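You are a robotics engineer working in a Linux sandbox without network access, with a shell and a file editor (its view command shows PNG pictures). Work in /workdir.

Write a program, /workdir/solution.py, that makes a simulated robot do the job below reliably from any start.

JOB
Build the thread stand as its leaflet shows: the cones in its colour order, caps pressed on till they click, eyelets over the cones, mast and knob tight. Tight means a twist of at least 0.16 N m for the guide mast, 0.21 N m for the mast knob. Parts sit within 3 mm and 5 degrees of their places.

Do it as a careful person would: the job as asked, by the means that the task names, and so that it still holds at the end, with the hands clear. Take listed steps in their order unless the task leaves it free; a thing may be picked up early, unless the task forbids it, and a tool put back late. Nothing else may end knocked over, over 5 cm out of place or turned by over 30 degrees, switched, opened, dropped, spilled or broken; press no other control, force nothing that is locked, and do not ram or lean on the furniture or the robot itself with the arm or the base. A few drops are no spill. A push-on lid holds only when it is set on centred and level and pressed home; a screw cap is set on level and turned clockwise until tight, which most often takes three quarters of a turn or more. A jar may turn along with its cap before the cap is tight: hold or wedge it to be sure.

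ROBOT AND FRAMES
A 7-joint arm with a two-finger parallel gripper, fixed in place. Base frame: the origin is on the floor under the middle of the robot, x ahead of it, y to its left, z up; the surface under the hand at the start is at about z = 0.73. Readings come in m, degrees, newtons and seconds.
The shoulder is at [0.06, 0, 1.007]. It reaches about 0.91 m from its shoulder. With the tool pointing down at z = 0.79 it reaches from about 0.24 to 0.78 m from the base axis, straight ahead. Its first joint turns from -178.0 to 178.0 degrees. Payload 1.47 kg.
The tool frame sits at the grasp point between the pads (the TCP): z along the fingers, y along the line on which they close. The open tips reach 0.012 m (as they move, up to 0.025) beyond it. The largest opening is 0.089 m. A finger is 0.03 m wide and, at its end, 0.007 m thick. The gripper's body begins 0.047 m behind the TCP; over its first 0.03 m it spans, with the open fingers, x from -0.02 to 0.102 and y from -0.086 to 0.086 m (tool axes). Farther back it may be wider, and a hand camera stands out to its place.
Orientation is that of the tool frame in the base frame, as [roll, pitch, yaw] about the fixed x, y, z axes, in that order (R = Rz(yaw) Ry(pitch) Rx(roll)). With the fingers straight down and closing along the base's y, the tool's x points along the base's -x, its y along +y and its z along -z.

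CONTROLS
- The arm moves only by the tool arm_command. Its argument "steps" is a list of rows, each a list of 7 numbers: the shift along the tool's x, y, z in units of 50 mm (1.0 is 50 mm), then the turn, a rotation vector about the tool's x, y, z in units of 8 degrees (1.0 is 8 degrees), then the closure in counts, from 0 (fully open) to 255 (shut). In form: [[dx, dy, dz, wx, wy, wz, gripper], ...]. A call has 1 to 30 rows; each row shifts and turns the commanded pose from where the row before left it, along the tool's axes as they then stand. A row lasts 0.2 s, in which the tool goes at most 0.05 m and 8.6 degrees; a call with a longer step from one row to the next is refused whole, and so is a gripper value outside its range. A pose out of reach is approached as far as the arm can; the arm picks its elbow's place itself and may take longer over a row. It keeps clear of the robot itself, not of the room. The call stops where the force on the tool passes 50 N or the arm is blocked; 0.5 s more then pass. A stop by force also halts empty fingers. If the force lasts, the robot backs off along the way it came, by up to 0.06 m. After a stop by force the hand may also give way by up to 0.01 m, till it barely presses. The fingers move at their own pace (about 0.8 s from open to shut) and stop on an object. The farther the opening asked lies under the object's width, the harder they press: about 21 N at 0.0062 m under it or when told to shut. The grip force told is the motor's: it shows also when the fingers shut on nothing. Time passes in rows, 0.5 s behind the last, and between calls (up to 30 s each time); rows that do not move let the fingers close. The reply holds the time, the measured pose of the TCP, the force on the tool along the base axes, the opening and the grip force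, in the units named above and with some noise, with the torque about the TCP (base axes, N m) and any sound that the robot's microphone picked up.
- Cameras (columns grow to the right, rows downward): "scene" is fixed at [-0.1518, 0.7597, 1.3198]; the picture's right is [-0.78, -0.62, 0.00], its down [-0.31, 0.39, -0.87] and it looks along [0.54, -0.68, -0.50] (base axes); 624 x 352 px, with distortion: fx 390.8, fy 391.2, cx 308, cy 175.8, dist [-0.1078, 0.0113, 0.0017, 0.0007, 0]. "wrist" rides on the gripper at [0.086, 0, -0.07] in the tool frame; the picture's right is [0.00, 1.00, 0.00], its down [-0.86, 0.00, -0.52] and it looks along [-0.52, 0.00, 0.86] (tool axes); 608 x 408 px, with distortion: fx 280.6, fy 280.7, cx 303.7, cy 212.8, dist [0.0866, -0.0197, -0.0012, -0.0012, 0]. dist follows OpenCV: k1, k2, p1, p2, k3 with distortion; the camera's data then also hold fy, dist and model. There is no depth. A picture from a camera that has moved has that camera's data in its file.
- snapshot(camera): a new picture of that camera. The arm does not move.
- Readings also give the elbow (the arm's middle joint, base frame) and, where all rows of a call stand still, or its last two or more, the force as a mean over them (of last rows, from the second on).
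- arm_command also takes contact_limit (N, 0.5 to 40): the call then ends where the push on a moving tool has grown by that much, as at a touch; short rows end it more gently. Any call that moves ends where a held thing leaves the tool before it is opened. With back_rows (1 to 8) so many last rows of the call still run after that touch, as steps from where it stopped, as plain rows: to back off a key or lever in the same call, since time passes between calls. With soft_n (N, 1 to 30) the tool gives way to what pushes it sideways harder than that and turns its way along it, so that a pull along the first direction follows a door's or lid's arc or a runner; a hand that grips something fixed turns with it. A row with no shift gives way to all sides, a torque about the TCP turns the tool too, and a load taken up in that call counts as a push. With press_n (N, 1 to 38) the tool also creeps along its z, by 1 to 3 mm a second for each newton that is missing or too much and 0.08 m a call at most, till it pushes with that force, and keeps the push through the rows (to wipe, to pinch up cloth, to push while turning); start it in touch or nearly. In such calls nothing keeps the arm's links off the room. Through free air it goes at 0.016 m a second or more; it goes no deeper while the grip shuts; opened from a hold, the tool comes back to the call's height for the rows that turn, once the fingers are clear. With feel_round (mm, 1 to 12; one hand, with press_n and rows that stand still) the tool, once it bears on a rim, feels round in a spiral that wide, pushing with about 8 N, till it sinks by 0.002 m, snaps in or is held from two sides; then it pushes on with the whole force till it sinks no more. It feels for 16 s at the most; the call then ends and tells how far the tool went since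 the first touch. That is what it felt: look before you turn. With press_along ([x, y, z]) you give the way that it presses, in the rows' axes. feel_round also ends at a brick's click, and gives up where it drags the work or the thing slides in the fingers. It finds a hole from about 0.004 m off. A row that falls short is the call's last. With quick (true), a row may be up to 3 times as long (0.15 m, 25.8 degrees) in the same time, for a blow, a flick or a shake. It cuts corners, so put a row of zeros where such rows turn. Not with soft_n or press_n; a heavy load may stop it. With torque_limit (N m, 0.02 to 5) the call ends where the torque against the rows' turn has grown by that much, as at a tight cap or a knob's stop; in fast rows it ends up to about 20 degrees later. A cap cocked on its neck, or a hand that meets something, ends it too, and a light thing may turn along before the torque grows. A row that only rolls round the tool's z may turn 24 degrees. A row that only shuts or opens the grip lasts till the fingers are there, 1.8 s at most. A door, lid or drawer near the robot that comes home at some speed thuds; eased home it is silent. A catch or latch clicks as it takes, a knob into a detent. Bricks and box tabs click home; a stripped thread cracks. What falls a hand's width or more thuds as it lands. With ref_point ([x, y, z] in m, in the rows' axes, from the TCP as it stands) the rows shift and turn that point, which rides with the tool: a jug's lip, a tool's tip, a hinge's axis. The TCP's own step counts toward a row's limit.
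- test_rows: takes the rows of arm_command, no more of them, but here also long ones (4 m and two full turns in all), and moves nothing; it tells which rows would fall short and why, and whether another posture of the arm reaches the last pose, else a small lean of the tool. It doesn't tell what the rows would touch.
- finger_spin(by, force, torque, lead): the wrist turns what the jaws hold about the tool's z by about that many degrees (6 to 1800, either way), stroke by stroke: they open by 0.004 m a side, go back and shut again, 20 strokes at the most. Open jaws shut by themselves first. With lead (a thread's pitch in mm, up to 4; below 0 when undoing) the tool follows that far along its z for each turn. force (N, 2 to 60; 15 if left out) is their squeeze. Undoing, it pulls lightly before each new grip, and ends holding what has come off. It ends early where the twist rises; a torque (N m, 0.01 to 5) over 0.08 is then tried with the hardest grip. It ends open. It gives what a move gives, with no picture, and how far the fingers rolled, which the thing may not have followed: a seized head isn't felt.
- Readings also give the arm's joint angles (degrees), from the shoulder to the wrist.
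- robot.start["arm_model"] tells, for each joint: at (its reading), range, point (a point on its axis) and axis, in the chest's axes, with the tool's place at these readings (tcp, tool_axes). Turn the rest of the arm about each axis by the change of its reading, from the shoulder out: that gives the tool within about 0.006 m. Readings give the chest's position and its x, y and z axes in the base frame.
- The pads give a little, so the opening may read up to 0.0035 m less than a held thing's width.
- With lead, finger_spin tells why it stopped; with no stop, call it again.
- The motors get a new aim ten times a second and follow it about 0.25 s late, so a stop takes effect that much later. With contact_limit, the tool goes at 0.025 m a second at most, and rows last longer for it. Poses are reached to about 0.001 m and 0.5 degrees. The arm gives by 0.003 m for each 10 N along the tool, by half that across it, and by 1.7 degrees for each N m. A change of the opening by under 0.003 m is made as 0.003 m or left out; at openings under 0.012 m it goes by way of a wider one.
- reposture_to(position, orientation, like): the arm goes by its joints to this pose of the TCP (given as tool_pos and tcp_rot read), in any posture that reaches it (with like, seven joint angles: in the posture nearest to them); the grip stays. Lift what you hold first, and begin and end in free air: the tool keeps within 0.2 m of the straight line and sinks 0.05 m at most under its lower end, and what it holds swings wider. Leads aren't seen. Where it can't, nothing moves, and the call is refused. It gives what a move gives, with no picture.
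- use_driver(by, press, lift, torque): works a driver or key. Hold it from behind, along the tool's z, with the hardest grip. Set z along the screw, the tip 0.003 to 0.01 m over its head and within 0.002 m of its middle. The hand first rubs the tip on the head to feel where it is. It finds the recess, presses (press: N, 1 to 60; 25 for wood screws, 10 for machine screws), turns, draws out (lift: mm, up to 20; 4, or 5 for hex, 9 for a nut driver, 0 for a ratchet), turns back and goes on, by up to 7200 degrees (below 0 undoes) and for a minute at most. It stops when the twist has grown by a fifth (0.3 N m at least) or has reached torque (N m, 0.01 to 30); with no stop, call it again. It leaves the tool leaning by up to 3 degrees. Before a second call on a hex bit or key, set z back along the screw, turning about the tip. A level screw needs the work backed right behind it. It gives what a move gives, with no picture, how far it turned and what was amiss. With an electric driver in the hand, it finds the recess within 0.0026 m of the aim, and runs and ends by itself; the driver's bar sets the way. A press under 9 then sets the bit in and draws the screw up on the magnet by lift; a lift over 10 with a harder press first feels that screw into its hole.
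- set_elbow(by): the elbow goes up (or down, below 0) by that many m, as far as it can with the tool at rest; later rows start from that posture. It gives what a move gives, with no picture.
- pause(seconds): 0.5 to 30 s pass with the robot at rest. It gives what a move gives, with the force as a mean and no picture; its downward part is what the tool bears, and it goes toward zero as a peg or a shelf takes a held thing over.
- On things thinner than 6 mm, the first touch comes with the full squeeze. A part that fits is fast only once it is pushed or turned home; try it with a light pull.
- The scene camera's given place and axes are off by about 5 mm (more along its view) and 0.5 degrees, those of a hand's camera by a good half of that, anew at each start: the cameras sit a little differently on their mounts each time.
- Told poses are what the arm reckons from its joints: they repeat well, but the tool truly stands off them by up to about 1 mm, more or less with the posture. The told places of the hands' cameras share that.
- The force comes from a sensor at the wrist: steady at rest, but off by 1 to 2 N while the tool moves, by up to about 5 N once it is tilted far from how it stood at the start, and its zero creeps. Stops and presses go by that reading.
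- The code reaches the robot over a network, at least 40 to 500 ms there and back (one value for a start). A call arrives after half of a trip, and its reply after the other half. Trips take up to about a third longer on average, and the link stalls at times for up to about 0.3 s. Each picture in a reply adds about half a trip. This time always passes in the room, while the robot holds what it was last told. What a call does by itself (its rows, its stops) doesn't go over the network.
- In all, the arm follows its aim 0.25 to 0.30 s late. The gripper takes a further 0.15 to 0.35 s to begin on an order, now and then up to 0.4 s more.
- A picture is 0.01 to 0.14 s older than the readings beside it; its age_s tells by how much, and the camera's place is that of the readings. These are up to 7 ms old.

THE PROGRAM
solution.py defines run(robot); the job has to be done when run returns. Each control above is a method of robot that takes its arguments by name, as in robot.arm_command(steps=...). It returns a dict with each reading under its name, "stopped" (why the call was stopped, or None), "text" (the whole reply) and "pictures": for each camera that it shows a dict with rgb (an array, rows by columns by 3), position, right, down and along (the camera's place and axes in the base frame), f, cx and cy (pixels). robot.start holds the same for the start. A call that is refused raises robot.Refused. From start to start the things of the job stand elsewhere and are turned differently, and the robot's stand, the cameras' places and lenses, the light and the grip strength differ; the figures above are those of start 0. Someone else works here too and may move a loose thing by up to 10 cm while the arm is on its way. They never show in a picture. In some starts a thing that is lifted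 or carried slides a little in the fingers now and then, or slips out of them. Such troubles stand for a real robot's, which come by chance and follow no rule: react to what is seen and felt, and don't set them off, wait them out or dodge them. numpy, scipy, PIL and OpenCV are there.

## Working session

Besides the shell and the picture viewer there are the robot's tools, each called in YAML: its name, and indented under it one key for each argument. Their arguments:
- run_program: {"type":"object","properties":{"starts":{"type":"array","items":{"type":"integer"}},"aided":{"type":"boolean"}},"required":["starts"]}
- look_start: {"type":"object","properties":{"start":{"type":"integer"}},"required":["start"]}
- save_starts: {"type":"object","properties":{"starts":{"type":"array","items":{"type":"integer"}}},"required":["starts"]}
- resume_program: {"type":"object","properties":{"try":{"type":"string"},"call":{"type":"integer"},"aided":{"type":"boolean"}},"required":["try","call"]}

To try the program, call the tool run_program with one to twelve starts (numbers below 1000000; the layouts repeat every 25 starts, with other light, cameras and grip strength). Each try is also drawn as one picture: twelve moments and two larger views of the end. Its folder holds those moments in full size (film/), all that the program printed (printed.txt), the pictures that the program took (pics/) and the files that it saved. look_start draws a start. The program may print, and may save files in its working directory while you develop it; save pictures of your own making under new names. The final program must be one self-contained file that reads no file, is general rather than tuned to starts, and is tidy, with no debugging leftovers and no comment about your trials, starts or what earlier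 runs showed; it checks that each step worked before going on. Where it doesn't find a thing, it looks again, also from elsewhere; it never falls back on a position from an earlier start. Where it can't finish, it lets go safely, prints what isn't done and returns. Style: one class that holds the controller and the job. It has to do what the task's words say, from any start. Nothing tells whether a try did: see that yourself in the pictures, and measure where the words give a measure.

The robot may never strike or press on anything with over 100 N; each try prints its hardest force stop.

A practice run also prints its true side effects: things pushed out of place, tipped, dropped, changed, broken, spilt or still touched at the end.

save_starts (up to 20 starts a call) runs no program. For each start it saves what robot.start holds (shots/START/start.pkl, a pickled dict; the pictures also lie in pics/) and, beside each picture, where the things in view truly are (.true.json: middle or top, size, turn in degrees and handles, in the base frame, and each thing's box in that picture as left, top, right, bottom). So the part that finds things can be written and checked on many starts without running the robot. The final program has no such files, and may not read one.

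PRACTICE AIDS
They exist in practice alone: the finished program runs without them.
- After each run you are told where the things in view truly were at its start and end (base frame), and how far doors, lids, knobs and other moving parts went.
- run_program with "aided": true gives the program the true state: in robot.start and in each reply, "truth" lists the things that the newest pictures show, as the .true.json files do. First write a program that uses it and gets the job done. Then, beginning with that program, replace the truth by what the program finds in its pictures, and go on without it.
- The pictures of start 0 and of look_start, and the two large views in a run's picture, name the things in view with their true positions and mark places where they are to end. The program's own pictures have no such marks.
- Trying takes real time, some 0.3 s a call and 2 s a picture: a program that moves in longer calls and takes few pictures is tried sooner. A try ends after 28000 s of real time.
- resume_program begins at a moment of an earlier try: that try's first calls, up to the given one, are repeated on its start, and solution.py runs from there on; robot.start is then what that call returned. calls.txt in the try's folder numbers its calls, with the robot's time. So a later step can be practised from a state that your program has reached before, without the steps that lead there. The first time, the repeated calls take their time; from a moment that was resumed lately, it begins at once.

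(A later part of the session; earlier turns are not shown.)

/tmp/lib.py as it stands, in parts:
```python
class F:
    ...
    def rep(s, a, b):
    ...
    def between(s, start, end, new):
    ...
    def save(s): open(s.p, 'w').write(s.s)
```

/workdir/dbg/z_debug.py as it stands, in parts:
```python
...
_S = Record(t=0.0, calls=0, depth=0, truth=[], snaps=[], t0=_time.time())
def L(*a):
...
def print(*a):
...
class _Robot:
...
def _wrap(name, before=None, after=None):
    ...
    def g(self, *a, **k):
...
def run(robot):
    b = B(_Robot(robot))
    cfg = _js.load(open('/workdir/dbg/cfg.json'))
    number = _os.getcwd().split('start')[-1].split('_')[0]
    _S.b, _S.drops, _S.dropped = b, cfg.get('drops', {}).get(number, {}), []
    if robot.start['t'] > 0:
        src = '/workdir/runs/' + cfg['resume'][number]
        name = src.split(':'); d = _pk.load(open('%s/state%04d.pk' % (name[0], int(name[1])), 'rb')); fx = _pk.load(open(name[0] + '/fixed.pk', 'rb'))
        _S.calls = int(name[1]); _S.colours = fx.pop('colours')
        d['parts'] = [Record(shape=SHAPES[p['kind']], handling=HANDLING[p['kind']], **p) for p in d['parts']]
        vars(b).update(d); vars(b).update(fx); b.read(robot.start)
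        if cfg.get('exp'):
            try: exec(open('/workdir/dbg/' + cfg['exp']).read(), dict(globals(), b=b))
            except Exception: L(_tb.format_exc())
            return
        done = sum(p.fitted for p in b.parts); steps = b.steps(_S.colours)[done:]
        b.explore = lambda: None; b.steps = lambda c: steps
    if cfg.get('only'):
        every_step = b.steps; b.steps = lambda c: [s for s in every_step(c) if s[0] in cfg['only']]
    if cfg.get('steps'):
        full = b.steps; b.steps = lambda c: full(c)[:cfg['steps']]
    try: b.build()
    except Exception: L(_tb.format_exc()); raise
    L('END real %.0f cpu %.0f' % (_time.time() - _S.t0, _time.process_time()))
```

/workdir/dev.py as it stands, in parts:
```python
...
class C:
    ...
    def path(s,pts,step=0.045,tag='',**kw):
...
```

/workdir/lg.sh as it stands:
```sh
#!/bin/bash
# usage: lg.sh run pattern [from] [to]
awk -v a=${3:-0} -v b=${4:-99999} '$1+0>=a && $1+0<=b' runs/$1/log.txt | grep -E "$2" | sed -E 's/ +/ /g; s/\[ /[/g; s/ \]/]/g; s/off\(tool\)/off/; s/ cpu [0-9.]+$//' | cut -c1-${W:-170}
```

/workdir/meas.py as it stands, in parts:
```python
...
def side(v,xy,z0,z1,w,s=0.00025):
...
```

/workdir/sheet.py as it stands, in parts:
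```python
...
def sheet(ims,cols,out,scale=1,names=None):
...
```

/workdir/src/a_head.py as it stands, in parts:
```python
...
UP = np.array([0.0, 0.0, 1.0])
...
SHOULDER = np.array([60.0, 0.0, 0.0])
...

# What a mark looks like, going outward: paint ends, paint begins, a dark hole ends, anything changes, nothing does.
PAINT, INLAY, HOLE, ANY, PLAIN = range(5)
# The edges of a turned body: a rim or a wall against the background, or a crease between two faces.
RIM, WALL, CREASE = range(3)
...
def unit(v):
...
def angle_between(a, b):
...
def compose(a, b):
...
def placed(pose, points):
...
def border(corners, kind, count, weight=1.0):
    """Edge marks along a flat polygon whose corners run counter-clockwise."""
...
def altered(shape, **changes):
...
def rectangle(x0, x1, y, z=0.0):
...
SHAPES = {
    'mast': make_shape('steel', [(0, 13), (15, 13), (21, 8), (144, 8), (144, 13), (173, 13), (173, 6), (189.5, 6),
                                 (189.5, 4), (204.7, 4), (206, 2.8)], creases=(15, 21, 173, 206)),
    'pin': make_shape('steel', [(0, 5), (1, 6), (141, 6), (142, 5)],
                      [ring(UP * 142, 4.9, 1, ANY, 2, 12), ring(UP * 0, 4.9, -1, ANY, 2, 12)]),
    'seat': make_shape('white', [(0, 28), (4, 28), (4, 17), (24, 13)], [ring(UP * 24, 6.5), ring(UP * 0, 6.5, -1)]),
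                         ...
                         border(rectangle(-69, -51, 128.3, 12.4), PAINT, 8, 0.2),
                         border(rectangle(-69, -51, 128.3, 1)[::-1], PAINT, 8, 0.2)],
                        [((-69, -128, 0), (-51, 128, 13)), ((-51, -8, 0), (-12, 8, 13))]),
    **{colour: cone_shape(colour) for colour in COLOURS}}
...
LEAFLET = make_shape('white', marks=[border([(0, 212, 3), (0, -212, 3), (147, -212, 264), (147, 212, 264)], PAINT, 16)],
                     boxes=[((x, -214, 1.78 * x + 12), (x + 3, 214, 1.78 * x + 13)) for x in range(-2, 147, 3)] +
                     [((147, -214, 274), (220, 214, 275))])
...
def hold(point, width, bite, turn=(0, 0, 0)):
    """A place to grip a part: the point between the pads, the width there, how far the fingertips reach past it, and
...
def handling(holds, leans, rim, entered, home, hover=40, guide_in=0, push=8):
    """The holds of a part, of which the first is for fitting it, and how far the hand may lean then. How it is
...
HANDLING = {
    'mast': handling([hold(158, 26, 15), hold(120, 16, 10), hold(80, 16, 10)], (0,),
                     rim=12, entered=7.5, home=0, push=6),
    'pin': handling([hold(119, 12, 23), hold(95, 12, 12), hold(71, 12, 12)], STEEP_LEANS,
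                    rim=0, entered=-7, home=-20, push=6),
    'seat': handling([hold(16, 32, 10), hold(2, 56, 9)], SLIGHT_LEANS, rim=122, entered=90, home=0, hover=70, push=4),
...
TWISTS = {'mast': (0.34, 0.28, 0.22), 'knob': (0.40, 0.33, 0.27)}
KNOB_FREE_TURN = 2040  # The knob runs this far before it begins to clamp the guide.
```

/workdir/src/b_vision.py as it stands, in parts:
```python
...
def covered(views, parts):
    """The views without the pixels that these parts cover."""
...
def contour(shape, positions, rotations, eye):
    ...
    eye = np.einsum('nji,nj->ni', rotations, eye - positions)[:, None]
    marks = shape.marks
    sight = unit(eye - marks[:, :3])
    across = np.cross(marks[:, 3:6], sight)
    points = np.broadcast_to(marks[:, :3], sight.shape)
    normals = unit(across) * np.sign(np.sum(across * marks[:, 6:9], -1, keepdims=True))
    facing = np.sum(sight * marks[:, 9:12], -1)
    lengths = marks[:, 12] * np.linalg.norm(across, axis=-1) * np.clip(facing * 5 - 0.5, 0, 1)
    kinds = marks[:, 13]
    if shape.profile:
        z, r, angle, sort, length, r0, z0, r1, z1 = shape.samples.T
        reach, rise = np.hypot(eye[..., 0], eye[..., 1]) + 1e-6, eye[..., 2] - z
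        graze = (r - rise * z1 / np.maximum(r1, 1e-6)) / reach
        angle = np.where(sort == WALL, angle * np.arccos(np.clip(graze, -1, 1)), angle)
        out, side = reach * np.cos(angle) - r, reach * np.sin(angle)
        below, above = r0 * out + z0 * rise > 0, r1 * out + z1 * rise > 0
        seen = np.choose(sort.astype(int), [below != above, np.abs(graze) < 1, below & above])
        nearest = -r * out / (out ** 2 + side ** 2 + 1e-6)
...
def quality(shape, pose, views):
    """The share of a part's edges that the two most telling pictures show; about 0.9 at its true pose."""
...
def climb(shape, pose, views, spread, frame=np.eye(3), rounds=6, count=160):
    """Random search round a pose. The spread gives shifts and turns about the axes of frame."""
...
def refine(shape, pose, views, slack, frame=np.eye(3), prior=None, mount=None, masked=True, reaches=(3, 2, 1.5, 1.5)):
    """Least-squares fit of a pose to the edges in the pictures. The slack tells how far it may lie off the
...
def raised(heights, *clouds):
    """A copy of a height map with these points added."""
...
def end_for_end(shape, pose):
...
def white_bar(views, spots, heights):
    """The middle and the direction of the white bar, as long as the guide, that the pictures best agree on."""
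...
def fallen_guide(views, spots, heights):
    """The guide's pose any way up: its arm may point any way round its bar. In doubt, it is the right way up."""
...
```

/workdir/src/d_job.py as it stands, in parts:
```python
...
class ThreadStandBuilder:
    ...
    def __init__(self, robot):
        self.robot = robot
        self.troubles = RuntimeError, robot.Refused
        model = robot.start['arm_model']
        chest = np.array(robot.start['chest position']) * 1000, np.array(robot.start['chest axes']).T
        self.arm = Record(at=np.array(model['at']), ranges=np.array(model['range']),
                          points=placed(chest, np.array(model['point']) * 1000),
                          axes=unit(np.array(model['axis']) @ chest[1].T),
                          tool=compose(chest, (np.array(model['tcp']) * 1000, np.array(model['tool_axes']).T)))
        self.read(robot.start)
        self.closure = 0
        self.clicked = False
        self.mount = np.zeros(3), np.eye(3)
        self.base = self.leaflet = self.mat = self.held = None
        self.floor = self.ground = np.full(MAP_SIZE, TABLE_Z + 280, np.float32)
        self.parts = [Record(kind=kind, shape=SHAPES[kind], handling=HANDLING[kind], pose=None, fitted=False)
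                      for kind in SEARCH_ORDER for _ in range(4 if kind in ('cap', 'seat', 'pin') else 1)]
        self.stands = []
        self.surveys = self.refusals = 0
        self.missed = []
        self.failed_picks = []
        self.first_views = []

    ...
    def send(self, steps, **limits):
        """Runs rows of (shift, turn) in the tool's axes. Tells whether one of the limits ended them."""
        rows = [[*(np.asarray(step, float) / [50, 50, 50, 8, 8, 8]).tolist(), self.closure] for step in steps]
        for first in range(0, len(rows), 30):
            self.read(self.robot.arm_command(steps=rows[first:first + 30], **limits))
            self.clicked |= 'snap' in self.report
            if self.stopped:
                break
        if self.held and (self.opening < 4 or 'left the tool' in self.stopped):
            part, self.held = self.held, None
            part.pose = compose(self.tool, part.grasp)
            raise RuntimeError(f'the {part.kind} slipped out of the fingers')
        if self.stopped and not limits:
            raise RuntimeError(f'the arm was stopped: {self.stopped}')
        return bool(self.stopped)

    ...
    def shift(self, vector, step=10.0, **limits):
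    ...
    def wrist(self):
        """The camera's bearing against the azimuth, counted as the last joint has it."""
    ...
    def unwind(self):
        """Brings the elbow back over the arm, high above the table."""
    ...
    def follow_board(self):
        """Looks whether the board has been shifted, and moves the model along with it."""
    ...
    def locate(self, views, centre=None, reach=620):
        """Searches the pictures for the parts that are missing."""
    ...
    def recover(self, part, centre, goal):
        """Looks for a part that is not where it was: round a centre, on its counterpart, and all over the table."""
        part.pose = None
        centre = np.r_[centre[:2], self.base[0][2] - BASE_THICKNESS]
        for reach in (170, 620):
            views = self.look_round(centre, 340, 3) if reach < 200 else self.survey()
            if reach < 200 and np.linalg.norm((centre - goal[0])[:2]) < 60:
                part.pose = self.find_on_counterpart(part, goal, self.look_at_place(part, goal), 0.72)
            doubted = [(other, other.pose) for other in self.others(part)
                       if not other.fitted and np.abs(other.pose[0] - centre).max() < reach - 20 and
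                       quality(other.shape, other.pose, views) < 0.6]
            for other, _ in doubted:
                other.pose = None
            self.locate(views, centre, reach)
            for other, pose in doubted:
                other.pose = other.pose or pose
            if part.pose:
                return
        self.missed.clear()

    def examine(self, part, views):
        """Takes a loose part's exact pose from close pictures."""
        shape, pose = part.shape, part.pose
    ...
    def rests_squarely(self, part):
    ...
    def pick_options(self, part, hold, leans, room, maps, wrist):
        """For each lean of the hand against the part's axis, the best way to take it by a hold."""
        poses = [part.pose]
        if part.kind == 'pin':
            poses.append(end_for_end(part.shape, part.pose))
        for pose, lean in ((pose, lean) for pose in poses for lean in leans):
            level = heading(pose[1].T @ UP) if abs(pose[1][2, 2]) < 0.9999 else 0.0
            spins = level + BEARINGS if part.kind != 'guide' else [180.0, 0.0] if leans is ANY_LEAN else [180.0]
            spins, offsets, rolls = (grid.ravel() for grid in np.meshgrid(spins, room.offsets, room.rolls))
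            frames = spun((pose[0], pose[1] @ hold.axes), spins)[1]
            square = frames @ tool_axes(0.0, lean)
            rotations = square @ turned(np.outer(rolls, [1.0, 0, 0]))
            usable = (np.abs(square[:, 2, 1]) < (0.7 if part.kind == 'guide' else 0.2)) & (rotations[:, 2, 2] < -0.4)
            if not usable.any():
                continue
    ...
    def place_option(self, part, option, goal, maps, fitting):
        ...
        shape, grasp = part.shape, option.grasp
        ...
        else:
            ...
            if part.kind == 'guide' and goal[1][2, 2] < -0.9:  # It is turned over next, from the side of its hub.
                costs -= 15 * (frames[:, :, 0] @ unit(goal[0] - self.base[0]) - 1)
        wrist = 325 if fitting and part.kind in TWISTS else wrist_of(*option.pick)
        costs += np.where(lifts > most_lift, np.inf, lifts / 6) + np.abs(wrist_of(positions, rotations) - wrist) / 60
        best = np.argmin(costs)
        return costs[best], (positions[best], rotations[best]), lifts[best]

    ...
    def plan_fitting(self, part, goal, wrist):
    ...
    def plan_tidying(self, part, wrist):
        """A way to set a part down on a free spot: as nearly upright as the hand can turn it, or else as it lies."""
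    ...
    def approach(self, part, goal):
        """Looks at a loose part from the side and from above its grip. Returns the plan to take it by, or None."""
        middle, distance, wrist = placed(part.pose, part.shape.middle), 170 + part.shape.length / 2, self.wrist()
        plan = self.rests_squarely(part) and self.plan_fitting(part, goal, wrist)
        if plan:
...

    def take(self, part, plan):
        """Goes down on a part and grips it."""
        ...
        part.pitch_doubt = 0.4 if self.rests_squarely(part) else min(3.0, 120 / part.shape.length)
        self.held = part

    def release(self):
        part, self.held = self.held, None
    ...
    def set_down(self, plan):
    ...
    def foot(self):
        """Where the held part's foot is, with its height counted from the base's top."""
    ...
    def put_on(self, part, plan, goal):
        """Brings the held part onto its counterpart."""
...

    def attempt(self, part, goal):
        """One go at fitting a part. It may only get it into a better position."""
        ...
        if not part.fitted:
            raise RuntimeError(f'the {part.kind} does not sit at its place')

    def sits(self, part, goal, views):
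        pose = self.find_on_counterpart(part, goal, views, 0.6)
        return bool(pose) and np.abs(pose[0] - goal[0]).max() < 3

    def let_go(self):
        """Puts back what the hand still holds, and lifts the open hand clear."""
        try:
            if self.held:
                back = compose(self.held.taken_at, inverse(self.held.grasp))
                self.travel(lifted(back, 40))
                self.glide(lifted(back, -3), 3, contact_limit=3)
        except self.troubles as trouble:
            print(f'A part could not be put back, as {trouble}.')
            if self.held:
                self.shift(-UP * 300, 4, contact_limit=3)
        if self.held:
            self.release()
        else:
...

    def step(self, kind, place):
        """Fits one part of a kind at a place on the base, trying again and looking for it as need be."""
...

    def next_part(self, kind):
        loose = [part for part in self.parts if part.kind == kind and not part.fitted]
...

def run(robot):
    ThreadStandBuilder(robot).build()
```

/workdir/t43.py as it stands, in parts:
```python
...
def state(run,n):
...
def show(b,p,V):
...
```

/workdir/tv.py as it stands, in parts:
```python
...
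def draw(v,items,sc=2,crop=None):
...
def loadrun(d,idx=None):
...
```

```bash
cd /workdir; for x in "011_start0 442" "013_start0 391" "017_start0 399" "017_start8 370" "018_start16 373" "019_start27 503" "019_start27 724" "019_start27 934" "019_start27 1460" "019_start39 527" "019_start39 616" "019_start39 904" "021_start4 792" "021_start8 446" "021_start8 572" "021_start9 715"; do set -- $x; echo "== $1 $2"; W=130 ./lg.sh $1 "took|left the|hold |^ *[0-9]+ c[0-9]+ +\. " $(($2-14)) $2 | tail -4 | sed -E 's/F \[[^]]*\] Tz [-0-9.]+//; s/grasp.*//; s/moved.*//' | tr '\n' '|'; echo; done
```

```text
== 011_start0 442
 434 c236 . 15r [565.5 -288.7 843.5]  o28.7| 438 c238 took pin o11.9 | 442 c240 . 10r [497.1 12.5 1000.1]  o0.0 heard: thud stopped in row 10: the held thing left the tool|
== 013_start0 391
 385 c197 . 11r [304.1 -206.5 769.8]  o48.6| 389 c199 took seat o32.9 | 391 c201 . 10r [379.3 -161.9 867.5]  o0.0 stopped in row 4: the held thing left the tool|
== 017_start0 399
 392 c195 . 10r [416.1 -271.6 770.3]  o48.6| 394 c196 took seat o31.8 | 399 c199 . 13r [483.3 -142.3 899.5]  o0.0 stopped in row 6: the held thing left the tool|
== 017_start8 370
 363 c210 . 11r [686.6 -219.2 765.9]  o48.7| 365 c211 took seat o32.8 | 370 c214 . 12r [622.3 -39.5 915.4]  o0.0 stopped in row 7: the held thing left the tool|
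== 018_start16 373
 367 c202 . 10r [685.9 69.2 767.5]  o48.9| 369 c203 took seat o32.1 | 373 c206 . 14r [637.2 191.8 856.9]  o0.0 stopped in row 5: the held thing left the tool|
== 019_start27 503
 499 c249 . 11r [478.1 435.7 835.6]  o58.8| 501 c250 took red o41.5 | 503 c251 . 4r [477.8 436. 865.4]  o30.7 stopped in row 4: the held thing left the tool|
== 019_start27 724
 717 c359 . 11r [351.7 472.3 765.1]  o44.9| 719 c360 took cap o27.6 | 724 c363 . 10r [546.1 264.8 953.2]  o0.0 heard: thud stopped in row 10: the held thing left the tool|
== 019_start27 934
 927 c473 . 10r [404.1 469.6 766.8]  o45.1| 928 c474 took cap o28.1 | 934 c477 . 11r [531.5 250.6 935.9]  o0.0 stopped in row 9: the held thing left the tool|
== 019_start27 1460
1452 c776 . 10r [416.5 -2.6 766.5]  o46.8|1454 c777 took knob o28.8 |1460 c780 . 14r [512.8 -107.4 817.2]  o0.0 stopped in row 14: the held thing left the tool|
== 019_start39 527
 522 c272 . 10r [559.6 420.2 837.2]  o58.7| 524 c273 took yellow o41.6 | 527 c275 . 1r [559.3 420.3 894.4]  o0.0 stopped in row 1: the held thing left the tool|
== 019_start39 616
 611 c315 . 11r [560.7 324.3 836.9]  o58.7| 613 c316 took blue o40.3 | 616 c319 . 12r [559.9 320.2 883.2]  o0.0 stopped in row 1: the held thing left the tool|
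== 019_start39 904
 901 c496 . 10r [354.5 49.1 776.9]  o32.7| 902 c497 took guide o15.8 | 904 c499 . 1r [354.8 49.2 813.5]  o0.0 stopped in row 1: the held thing left the tool|
== 021_start4 792
 788 c327 . 11r [753.8 151.4 773.4]  o48.8| 791 c328 took seat o29.6 | 792 c329 . 4r [753.4 151.7 797.8]  o0.0 stopped in row 4: the held thing left the tool|
== 021_start8 446
 442 c241 . 11r [656.4 -333.1 769.8]  o49.6| 444 c242 took seat o32.3 | 446 c244 . 1r [655.7 -333. 822.6]  o19.5 stopped in row 1: the held thing left the tool|
== 021_start8 572
 568 c311 . 10r [608. 469.1 835.9]  o58.8| 569 c312 took yellow o41.2 | 572 c314 . 2r [607.9 467.9 907.1]  o30.4 stopped in row 2: the held thing left the tool|
== 021_start9 715
 709 c332 . 10r [466. 343.3 765.6]  o58.8| 711 c333 took red o42.0 | 715 c336 . 23r [467.9 343.5 814.1]  o0.0 stopped in row 1: the held thing left the tool|
```

```bash
cd /workdir && for s in 0 5 7 1; do echo "== $s"; t=$(grep DROP runs/021_start$s/log.txt | grep guide | head -1 | awk '{print $1}'); W=150 ./lg.sh 021_start$s "DROP|RECOVERED|examine|PRINT|plan|BOARD" $t $((t+110)) | head -9; done
```

```text
== 0
 898 c456 DROP guide at row 5 of 9
 904 c457 PRINT Trying again, as the guide slipped out of the fingers.
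 916 c464 BOARD [497.3 50.3 764.8] 0.03
 940 c471 RECOVERED guide [453. 52.5 771.3] err [1. 0.5 0.3] tilt 34.7/35 
 954 c478 examine guide True [97, 98] [453.1 52.5 771.5] err [1.1 0.5 0.5] tilt 34.7/35 q0.81
 954 c478 plan guide none
 954 c478 plan TIDY guide none
 954 c478 PRINT There is no way to take the guide as it lies.
 970 c486 examine guide True [99, 100] [452.9 52.5 771.3] err [0.9 0.5 0.3] tilt 34.8/35 q0.80
== 5
1205 c604 DROP guide at row 7 of 9
1212 c605 PRINT Trying again, as the guide slipped out of the fingers.
1225 c612 BOARD [457.3 387.7 765.] 44.96
1259 c627 RECOVERED guide [452.6 384.8 773.5] err [0.6 0.8 -0.5] tilt 1.8/0 
1259 c627 plan guide none
1272 c634 examine guide True [139, 140] [452.1 384.8 774.9] err [0.1 0.8 0.9] tilt 0.0/0 q0.72
1272 c634 plan guide none
1272 c634 plan TIDY guide none
1272 c634 PRINT There is no way to take the guide as it lies.
== 7
1041 c498 DROP guide at row 9 of 9
1048 c499 PRINT Trying again, as the guide slipped out of the fingers.
1064 c505 BOARD [546.6 100.6 764.8] 0.10
1122 c529 RECOVERED guide [549.7 99.4 773.6] err [-0.3 0.4 0.6] tilt 175.8/174 
1145 c536 examine guide True [116, 117] [550.1 99.5 773.4] err [0.1 0.5 0.4] tilt 175.4/174 q0.79
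1145 c536 plan guide none
1145 c536 plan TIDY guide none
1145 c536 PRINT There is no way to take the guide as it lies.
== 1
 809 c463 DROP guide at row 6 of 9
 815 c464 PRINT Trying again, as the guide slipped out of the fingers.
 828 c471 BOARD [316.2 457.1 765.] 45.03
 860 c485 RECOVERED guide [203.4 346.6 752.6] err [0.4 -0.4 1.6] tilt 175.8/177 
 874 c490 examine guide True [96, 97] [203.5 346.7 753.5] err [0.5 -0.3 2.5] tilt 175.9/177 q0.95
 874 c490 plan guide none
 874 c490 plan TIDY guide cost 64.1 pick [389.2 56.8 773.1 79.7 -21.7 -29.1] place [415.6 42.3 767.2 267.7 27.6 23.1] lift 2.5 lean -144 open 35
 883 c493 examine guide True [96, 97, 98] [203.4 346.8 753.6] err [0.4 -0.2 2.6] tilt 176.0/177 q0.95
 883 c493 plan guide none
```

```bash
cd /workdir && W=170 ./lg.sh 021_start1 "RECOVERED|examine|PRINT|plan|took|hold|guide \[" 880 1200 | head -40; python3 - <<'E'
from tv import *
ims=[]
for run,idx in (('021_start0',[97,98]),('021_start5',[139,140]),('021_start7',[116,117])):
    for v in loadrun(run,idx): ims.append(v.rgb.astype(np.uint8))
sheet(ims,2,'v/a.png')
E
```

```text
 883 c493 examine guide True [96, 97, 98] [203.4 346.8 753.6] err [0.4 -0.2 2.6] tilt 176.0/177 q0.95
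 883 c493 plan guide none
 883 c493 plan TIDY guide cost 62.4 pick [389.4 56.8 773.1 79.7 -21.6 -29.1] place [415.6 42.3 767.2 267.7 27.6 23.1] lift 2.5 lean -144 open 35
 890 c495 took guide o18.0 grasp [-56.7 60. -32.3]
 899 c500 hold guide moved [-1.7 -0.5 -0.5] [-0. -0.3 -0.] [434.2 249.4 783.9] err [0.2 -0.6 1.9] tilt 179.5/179 q0.99 snap 99
 907 c504 RECOVER guide [455.3 268.1 753.2]
 919 c511 guide [433.7 249.7 748.5] err [-0.3 -0.3 1.5] tilt 172.8/172 q0.95
 919 c511 RECOVERED guide [433.7 249.7 748.5] err [-0.3 -0.3 1.5] tilt 172.8/172 
 930 c516 examine guide True [103, 104] [433.5 249.8 748.3] err [-0.5 -0.2 1.3] tilt 173.2/172 q0.94
 930 c516 plan guide none
 930 c516 plan TIDY guide cost 43.7 pick [484.1 34.2 768.7 185.1 -18.5 22.6] place [488. 85.7 817.7 84.3 -10.2 -58.1] lift 0.0 lean 144 open 45
 934 c519 examine guide True [103, 104, 105] [433.6 249.8 748.4] err [-0.4 -0.2 1.4] tilt 172.9/172 q0.94
 934 c519 plan guide none
 934 c519 plan TIDY guide cost 41.6 pick [484. 34.2 768.7 185.1 -18.3 22.4] place [488. 85.7 817.7 84.3 -10.2 -58.1] lift 0.0 lean 144 open 45
 941 c521 took guide o28.0 grasp [-3.8 -0. 9.4]
 948 c526 hold guide moved [1. -0. -0.4] [-0. -3.7 0.] [112.8 484.2 818.8] err [-3.2 1.2 0.8] tilt 88.8/84 q0.73 snap 106
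 956 c530 RECOVER guide [113.2 483.8 810.9]
 990 c550 RECOVERED guide NOT FOUND [('thread guide', array([126., 480., 780.]), 90)]
 990 c550 RECOVER guide [358.6 499.6 938.]
1041 c575 guide [119.8 483.1 793.9] err [-6.2 3.1 13.9] tilt 74.2/90 q0.84
1041 c575 RECOVERED guide [119.8 483.1 793.9] err [-6.2 3.1 13.9] tilt 74.2/90 
1058 c580 PRINT Trying again, as the guide is not where it was.
1072 c587 RECOVER guide [126.9 480.8 820.3]
1116 c607 guide [122.5 480.7 780.9] err [-3.5 0.7 0.9] tilt 94.8/90 q0.77
1116 c607 RECOVERED guide [122.5 480.7 780.9] err [-3.5 0.7 0.9] tilt 94.8/90 
1133 c612 PRINT Trying again, as the guide is not where it was.
1148 c619 RECOVER guide [124.7 480.1 808.3]
1192 c640 RECOVERED guide NOT FOUND [('thread guide', array([126., 480., 780.]), 90)]
1192 c640 RECOVER guide [358.6 499.6 938.]
```

View /workdir/v/a.png

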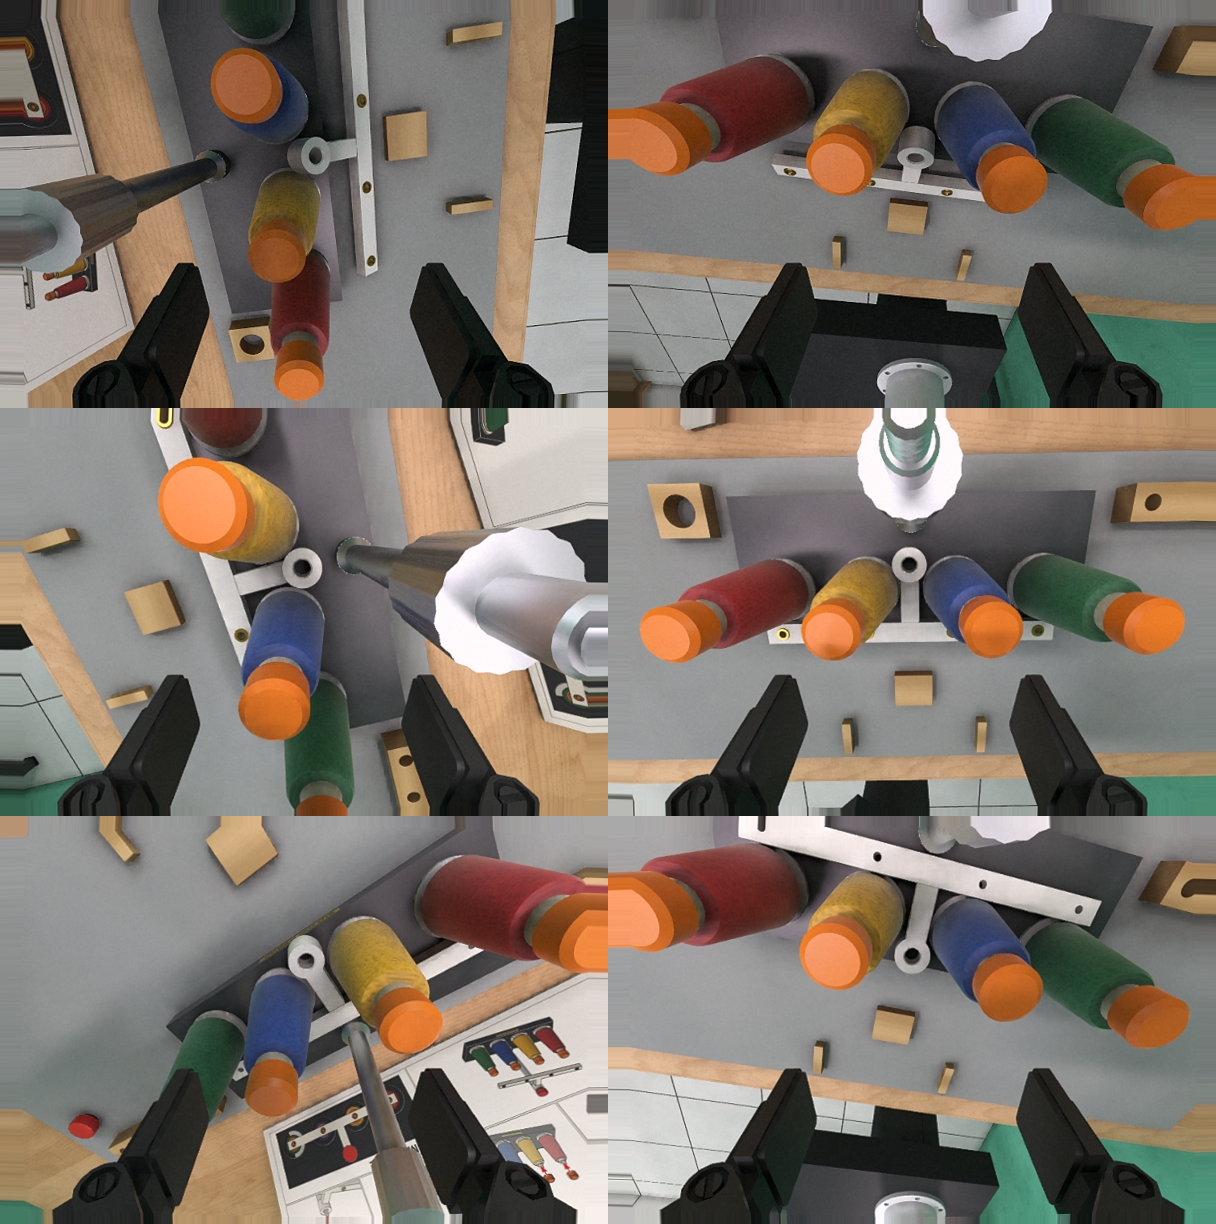

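```bash
cd /workdir && W=100 ./lg.sh 021_start1 "snap [0-9]|RECOVER|PRINT" 945 1135 | awk '{printf "%s %s %s|",$1,$3,$4}'; cat t53.py | head -40; python3 - <<'E'
from tv import *
ims=[v.rgb.astype(np.uint8) for v in loadrun('021_start1',[106,107,108,109,127,128])]
sheet(ims,3,'v/a.png')
E
```

```text
948 snap 106|948 hold guide|956 RECOVER guide|961 snap 107|965 snap 108|969 snap 109|975 snap 110|977 snap 111|981 snap 112|984 snap 113|987 snap 114|990 snap 115|990 RECOVERED guide|990 RECOVER guide|1002 snap 116|1004 snap 117|1010 snap 118|1013 snap 119|1017 snap 120|1025 snap 121|1029 snap 122|1032 snap 123|1035 snap 124|1038 snap 125|1041 snap 126|1041 RECOVERED guide|1054 snap 127|1058 snap 128|1058 PRINT Trying|1068 snap 129|1072 snap 130|1072 RECOVER guide|1086 snap 131|1090 snap 132|1094 snap 133|1100 snap 134|1104 snap 135|1106 snap 136|1109 snap 137|1113 snap 138|1116 snap 139|1116 RECOVERED guide|1129 snap 140|1133 snap 141|1133 PRINT Trying|# offline guide search on the first views after each drop
from t43 import *
from t52 import drops
ims=[]
for run,idx,c in drops(sys.argv[1]):
    b=state(run,idx[0]); V=loadrun(run,idx); g=[p for p in b.parts if p.kind=='guide'][0]; g.pose=None; t0=time.process_time()
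    others=[p for p in b.parts if p.pose]; heights=raised(b.ground,*(placed(p.pose,p.shape.dense) for p in others))
    P=[fallen_guide(covered(V,[p for p in others if p.shape.paint=='white']+[Record(kind='leaflet',shape=LEAFLET,pose=b.leaflet)]),b.spots(c,230,4.0),heights)]
    t=[t for t in V[1].truth if t['name']=='thread guide']
    f=apart(g.shape,P,V,1)[0]
    print(run[4:],idx[0],'q',[round(quality(g.shape,p,V),2) for p in P],'tilt %.0f'%angle_between(UP,f[1][:,2]),t and (t[0]['tilt'],(placed(f,[-27.5,0,10])-np.array(t[0]['centre'])*1000).round(1)),'cpu %.1f'%(time.process_time()-t0),flush=True)
    ims.append(draw(V[1],[(g.shape,f)],2)[120:700,220:1000])
sheet([cv2.resize(i,None,fx=.6,fy=.6,interpolation=cv2.INTER_AREA) for i in ims],4,'v/a.png')
```

View /workdir/v/a.png

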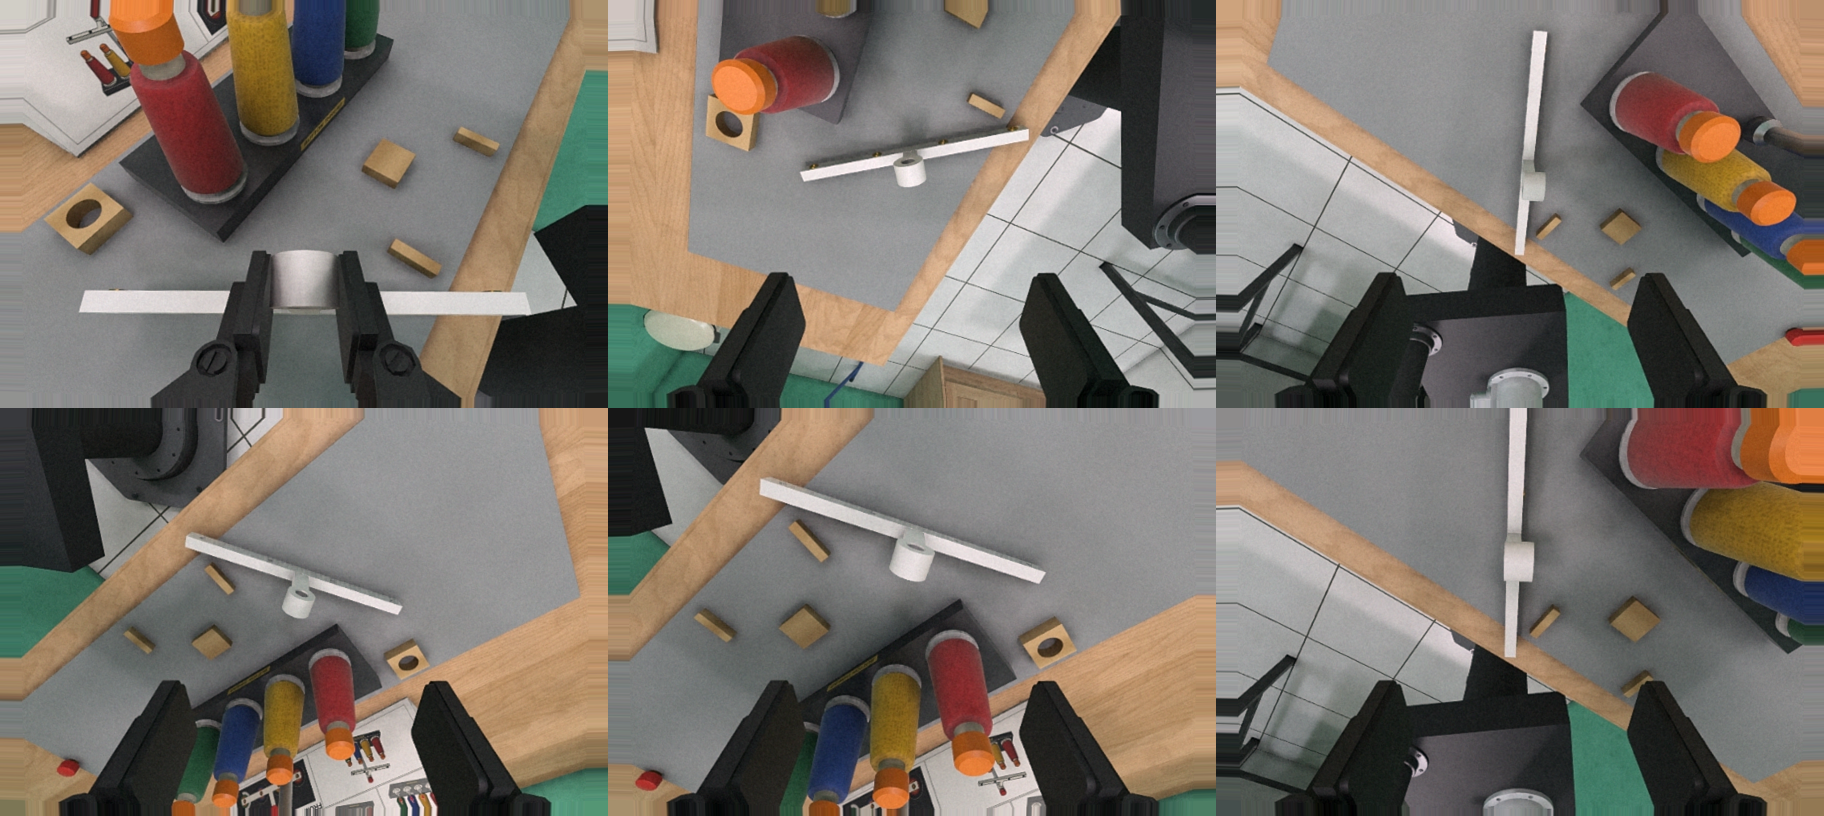

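```bash
cd /workdir && cp -r src src_021 && cat > /tmp/p2.py <<'E'
import sys; sys.path.insert(0,'/workdir/dbg')
from lib import F
f=F('/workdir/src/a_head.py')
f.rep("""# What a mark looks like, going outward: paint ends, paint begins, a dark hole ends, anything changes, nothing does.
PAINT, INLAY, HOLE, ANY, PLAIN = range(5)
""","""# What a mark looks like, going outward: paint ends, paint begins, a dark hole ends, anything changes, nothing does,
# or paint ends unless the next face of a box is in view.
PAINT, INLAY, HOLE, ANY, PLAIN, CORNER = range(6)
""")
f.rep("""                         border(rectangle(-69, -51, 128.3, 1)[::-1], PAINT, 8, 0.2)],
""","""                         border(rectangle(-69, -51, 128.3, 1)[::-1], PAINT, 8, 0.2),
                         *(border([(x, -y, 0.5), (x, y, 0.5), (x, y, 12.4), (x, -y, 12.4)], CORNER, 10, 0.3)
                           for x, y in ((-51, 128.3), (-69, -128.3)))],
""")
f.rep("hold(119, 12, 23), hold(95, 12, 12), hold(71, 12, 12)]","hold(119, 12, 23), hold(71, 12, 12), hold(23, 12, 12)]")
f.rep("""KNOB_FREE_TURN =""","""CATCH_DEPTH = 11.4  # A cap slides on less far than this before it clicks, and farther where there is no catch.
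KNOB_FREE_TURN =""")
f.save()
f=F('/workdir/src/b_vision.py')
f.rep("""    kinds = marks[:, 13]
""","""    lengths *= (marks[:, 13] != CORNER) | (np.sum(sight * marks[:, 6:9], -1) < 0)
    kinds = np.where(marks[:, 13] == CORNER, PAINT, marks[:, 13])
""")
f.save()
f=F('/workdir/src/d_job.py')
f.rep("""        self.clicked = False
        self.mount""","""        self.clicked = self.catches = False
        self.mount""")
f.rep("""pose=None, fitted=False)
""","""pose=None, fitted=False, lain=False)
""")
f.rep("""        part.pose = None
        centre = np.r_""","""        last, part.pose = part.pose, None
        centre = np.r_""")
f.rep("""                other.pose = other.pose or pose
            if part.pose:
                return
""","""                other.pose = other.pose or pose
            if part.pose:
                if part.kind == 'pin' and last and abs(part.pose[1][2, 2]) < 0.9:  # A pin topples over its foot.
                    part.pose = min(part.pose, end_for_end(part.shape, part.pose),
                                    key=lambda pose: np.linalg.norm((pose[0] - last[0])[:2]))
                return
""")
f.rep("""        poses = [part.pose]
        if part.kind == 'pin':
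            poses.append(end_for_end(part.shape, part.pose))
        for pose, lean in ((pose, lean) for pose in poses for lean in leans):
""","""        pose = part.pose
        for lean in leans:
""")
f.rep("""                costs -= 15 * (frames[:, :, 0] @ unit(goal[0] - self.base[0]) - 1)
""","""                costs -= 15 * (frames[:, :, 0] @ unit(goal[0] - self.base[0]) - 1)
            if part.kind == 'pin':  # It is taken by its top next, which is easiest on the robot's side.
                costs += 20 * (frames[:, :, 2] @ unit((goal[0] - SHOULDER) * [1, 1, 0])).clip(-0.3) + 6
""")
f.rep("""        plan = self.rests_squarely(part) and""","""        if part.kind == 'pin' and part.pose[1][2, 2] < -0.99:
            return self.plan_tidying(part, wrist)
        plan = self.rests_squarely(part) and""")
f.rep("""        self.held = part

""","""        part.lain |= part.pose[1][2, 2] < 0.5
        self.held = part

""")
f.between("    def attempt(self, part, goal):","        part.pose = compose(self.tool, part.grasp)\n        if part.kind == 'knob':",'''    def fetch(self, part, goal):
        """Lifts a loose part and returns the plan for fitting it. If there is none, it only sets the part down in a
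        better position."""
        plan = self.approach(part, goal)
        if not plan:
            print(f'There is no way to take the {part.kind} as it lies.')
            self.parts.sort(key=lambda other: other is part)
            return None
        self.take(part, plan)
        self.shift(UP * 30, 8)
        if plan.fitting:
            return plan
        self.set_down(plan)
        self.recover(part, placed(part.pose, part.shape.middle), goal)
        return None

    def fit(self, part, goal):
        """One go at fitting a part. Tells whether it is done."""
        off, way_on = part.pose[0] - goal[0], part.handling.rim - part.handling.home
        begun = np.linalg.norm(off[:2]) < 3 and off[2] < way_on and part.pose[1][2, 2] > 0.99
        if begun and off[2] < 2.5 and part.kind not in ('cap', *TWISTS):
            part.pose, part.fitted = goal, True
            return True
        plan = self.plan_fitting(part, goal, self.wrist()) if begun else self.fetch(part, goal)
        if not plan:
            return False
        if begun:
            self.take(part, plan)
            self.shift(-UP * (off[2] + 2), 3, contact_limit=6)
        else:
            self.put_on(part, plan, goal)
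''')
f.rep("""            raise RuntimeError(f'the {part.kind} does not sit at its place')
""",'''            raise RuntimeError(f'the {part.kind} does not sit at its place')
        return True

    def try_cap(self, cap, goal):
        """One go at feeling for the catch of a bare pin with a cap, which is put back. Tells whether it is done."""
        plan = self.fetch(cap, goal)
        if not plan:
            return False
        self.put_on(cap, altered(plan, lift=4), goal)
        self.shift(-UP * 8, 1, contact_limit=3)
        over_pin = self.foot()[2]
        self.shift(UP * 16, 4)
        self.shift(self.tool[1][:, 1] * 7)
        self.shift(-UP * 8, 1, contact_limit=3)
        self.catches = self.foot()[2] - over_pin < CATCH_DEPTH
        self.shift(UP * 20)
        self.let_go()
        return True
''')
f.between("    def step(self, kind, place):","    def next_part(self, kind):",'''    def persist(self, action, kind, place):
        """Does an action with a part of a kind at a place on the base, trying again and looking for the part as need
        be. Returns the part."""
        self.failed_picks, self.clicked, self.refusals, troubled = [], False, 0, False
        part = self.next_part(kind)
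        for _ in range(12):
            try:
                if troubled:
                    self.let_go()
                if abs(self.joints[2]) > 40:
                    self.unwind()
                if troubled:
                    self.follow_board()
                goal = compose(self.base, (place + UP * HANDLING[kind].home, np.eye(3)))
                if troubled or not part.pose:
                    self.recover(part, placed(part.pose, part.shape.middle) if part.pose else goal[0], goal)
                part, troubled = part if part.pose and troubled else self.next_part(kind), False
                if part.pose and action(part, goal):
                    return part
            except self.troubles as trouble:
                print(f'Trying again, as {trouble}.')
                troubled = True
            if self.refusals > 3:
                break
        raise RuntimeError(f'the {kind} could not be fitted')

    def step(self, kind, place):
        """Fits a part. The ends of a pin look alike, but only its top catches a cap, so one that has lain is tried."""
        for _ in range(4):
            part = self.persist(self.fit, kind, place)
            if kind != 'pin' or not part.lain:
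                return
            self.persist(self.try_cap, 'cap', place)
            if self.catches:
                return
            print('A pin is upside down and has to be turned over.')
            part.pose, part.fitted = end_for_end(part.shape, part.pose), False
            self.parts.sort(key=lambda other: other is not part)
        raise RuntimeError('a pin does not catch a cap either way up')

''')
f.save()
f=F('/workdir/dbg/z_debug.py')
f.rep("def run(robot):","""_wrap('try_cap', before=lambda s, c, g: L('TRY CAP'), after=lambda s, r, c, g: L('TRIED', r, 'catches', s.catches, [t['tilt'] for t in _S.truth if 'pin' in t['name'] and np.linalg.norm(np.array(t['centre'][:2]) * 1000 - g[0][:2]) < 5]))
def run(robot):""")
f.rep("""d['parts'] = [Record(shape=SHAPES[p['kind']], handling=HANDLING[p['kind']], **p) for p in d['parts']]""","""d['parts'] = [Record(shape=SHAPES[p['kind']], handling=HANDLING[p['kind']], **{'lain': False, **p}) for p in d['parts']]""")
f.save()
E
python3 /tmp/p2.py && ./mk.sh && cat t55.py | head -30; cat > t58.py <<'E'
# standing guide: search and examine offline
from t43 import *
run='021_start1'
for idx,c in (([107,108,109],[113,484]),([131,132,133],[127,481]),(list(range(110,116)),None),(list(range(121,127)),None)):
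    b=state(run,idx[0]); V=loadrun(run,idx); g=[p for p in b.parts if p.kind=='guide'][0]; g.pose=None; t=time.process_time()
    b.locate(V,np.r_[c,740] if c else np.array([113,484,740.]),170 if c else 620); show(b,g,V)
    if g.pose:
        for w in ([127,128],[140,141]):
            W=loadrun(run,w); p0=g.pose
            try: b.examine(g,W); print('   ',end=''); show(b,g,W)
            except RuntimeError as e: print(e)
            g.pose=p0
E
python3 t58.py
```

```text
2064 solution.py
# can the guide be taken from synthetic resting poses, with the stand built?
from t43 import *
def builder_at(run,kind):
    st=[l for l in open(f'runs/{run}/log.txt') if '=== STEP '+kind in l][0].split()[1][1:]
    d=pickle.load(open(f'runs/{run}/state{int(st):04d}.pk','rb')); fx=pickle.load(open(f'runs/{run}/fixed.pk','rb'))
    b=ThreadStandBuilder.__new__(ThreadStandBuilder); d['parts']=[Record(shape=SHAPES[p['kind']],handling=HANDLING[p['kind']],**p) for p in d['parts']]
    vars(b).update(d); vars(b).update(fx); b.failed_picks=[]; b.missed=[]; return b
def rest(b,g,x,y,yaw,pitch,roll=0):
    R=b.base[1]@turned(UP*yaw)@turned([roll,0,0])@turned([0,pitch,0]); P=placed(b.base,(x,y,0))-R@[-60,0,7]
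    g.pose=None; H=b.heights(); pts=placed((P,R),g.shape.dense); P[2]+=(H[cells(pts)]-pts[:,2]).max(); g.pose=P,R
def desc(b,g,pl):
    if not pl: return 'NONE'
    R=pl.place[1]@pl.grasp[1]
    return '%s w%d c%.0f %.0f/%.0f ->%.0f(%+.0f)'%('FIT' if pl.fitting else 'tidy',pl.hold.width,pl.cost,angle_between(-UP,pl.pick[1][:,2]),angle_between(-UP,pl.place[1][:,2]),angle_between(UP,R[:,2]),R[2,0]*60)
if __name__=='__main__':
  for run in sys.argv[1:]:
    b=builder_at(run,'guide'); g=[p for p in b.parts if p.kind=='guide'][0]; goal=compose(b.base,(STUD+UP*173,np.eye(3)))
    for a in [(-70,0,0,-40),(-60,0,0,-80),(-60,0,0,-120),(-70,0,0,120),(-100,30,20,60,20),(-90,0,0,90),(-80,0,0,160),(-80,0,0,186),(-150,0,0,186),(-130,-60,30,186),(-130,60,-60,186),(0,0,0,60),(38,0,0,-90),(-230,0,0,-15)]:
        rest(b,g,*a); t=time.process_time(); out=[]
        for _ in range(4):
            pl=b.plan_fitting(g,goal,180) or b.plan_tidying(g,180); out.append(desc(b,g,pl))
            if not pl or pl.fitting: break
            P,R=compose(pl.place,pl.grasp); tilt=angle_between(UP,R[:,2]); yaw=heading(R[:,1])-90-heading(b.base[1][:,0]); x,y,_=placed(inverse(b.base),placed((P,R),[-60,0,7]))
            rest(b,g,x,y,yaw,0 if tilt<70 else -90 if tilt<100 else 186)
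        print(run[4:],a,' | '.join(out),'cpu %.0f'%(time.process_time()-t),flush=True)
guide MISSING
guide MISSING
guide [125. 480. 809.] tilt 83 q0.82 (array([-1.2,  0.2, 28.8]), 90)
the guide is not where it was
the guide is not where it was
guide MISSING
```

```bash
cd /workdir && cat > t59.py <<'E'
from t43 import *
run='021_start1'
V=loadrun(run,[107,108,109,127,128]); start=[p for k,p,h in loadrun(run,[106])[0].parts if k=='guide'][0]
S=SHAPES['guide']
start=(np.r_[start[0][:2],808.],start[1])
best=max((refine(S,climb(S,start,V,[8,8,3,3,3,3]),V,[3]*6) for _ in range(1)),key=lambda p:quality(S,p,V))
print(placed(best,[-27.5,0,10]),angle_between(UP,best[1][:,2]),[round(quality(S,best,[v]),2) for v in V])
b=state(run,107); g=[p for p in b.parts if p.kind=='guide'][0]; g.pose=None
others=b.others(); heights=raised(b.ground,*(placed(p.pose,p.shape.dense) for p in others)); W=covered(V[:3],[Record(kind='leaflet',shape=LEAFLET,pose=b.leaflet)]+[p for p in others if p.shape.paint=='white'])
spots=b.spots(np.array([113,484,740.]),170,4.0)
m,a=white_bar(W,spots,heights); print('bar',m,a,'true',placed(best,[-60,0,7]),best[1][:,1])
f=fallen_guide(W,spots,heights); print(placed(f,[-27.5,0,10]),angle_between(UP,f[1][:,2]),quality(S,f,V[:3]))
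sheet([draw(v,[(S,best)],1) for v in V[:3]]+[draw(v,[(S,f)],1) for v in W],3,'v/a.png')
E
python3 t59.py
```

```text
[125.57 480.16 781.41] 90.58524432020207 [0.49, 0.65, 0.57, 0.51, 0.85]
bar [122.18 480.47 755.7 ] [ 0.18  0.98 -0.01] true [122.29 480.78 748.94] [-0.18 -0.98 -0.  ]
[125.73 480.18 781.26] 90.56279035886949 0.5386471838207647
```

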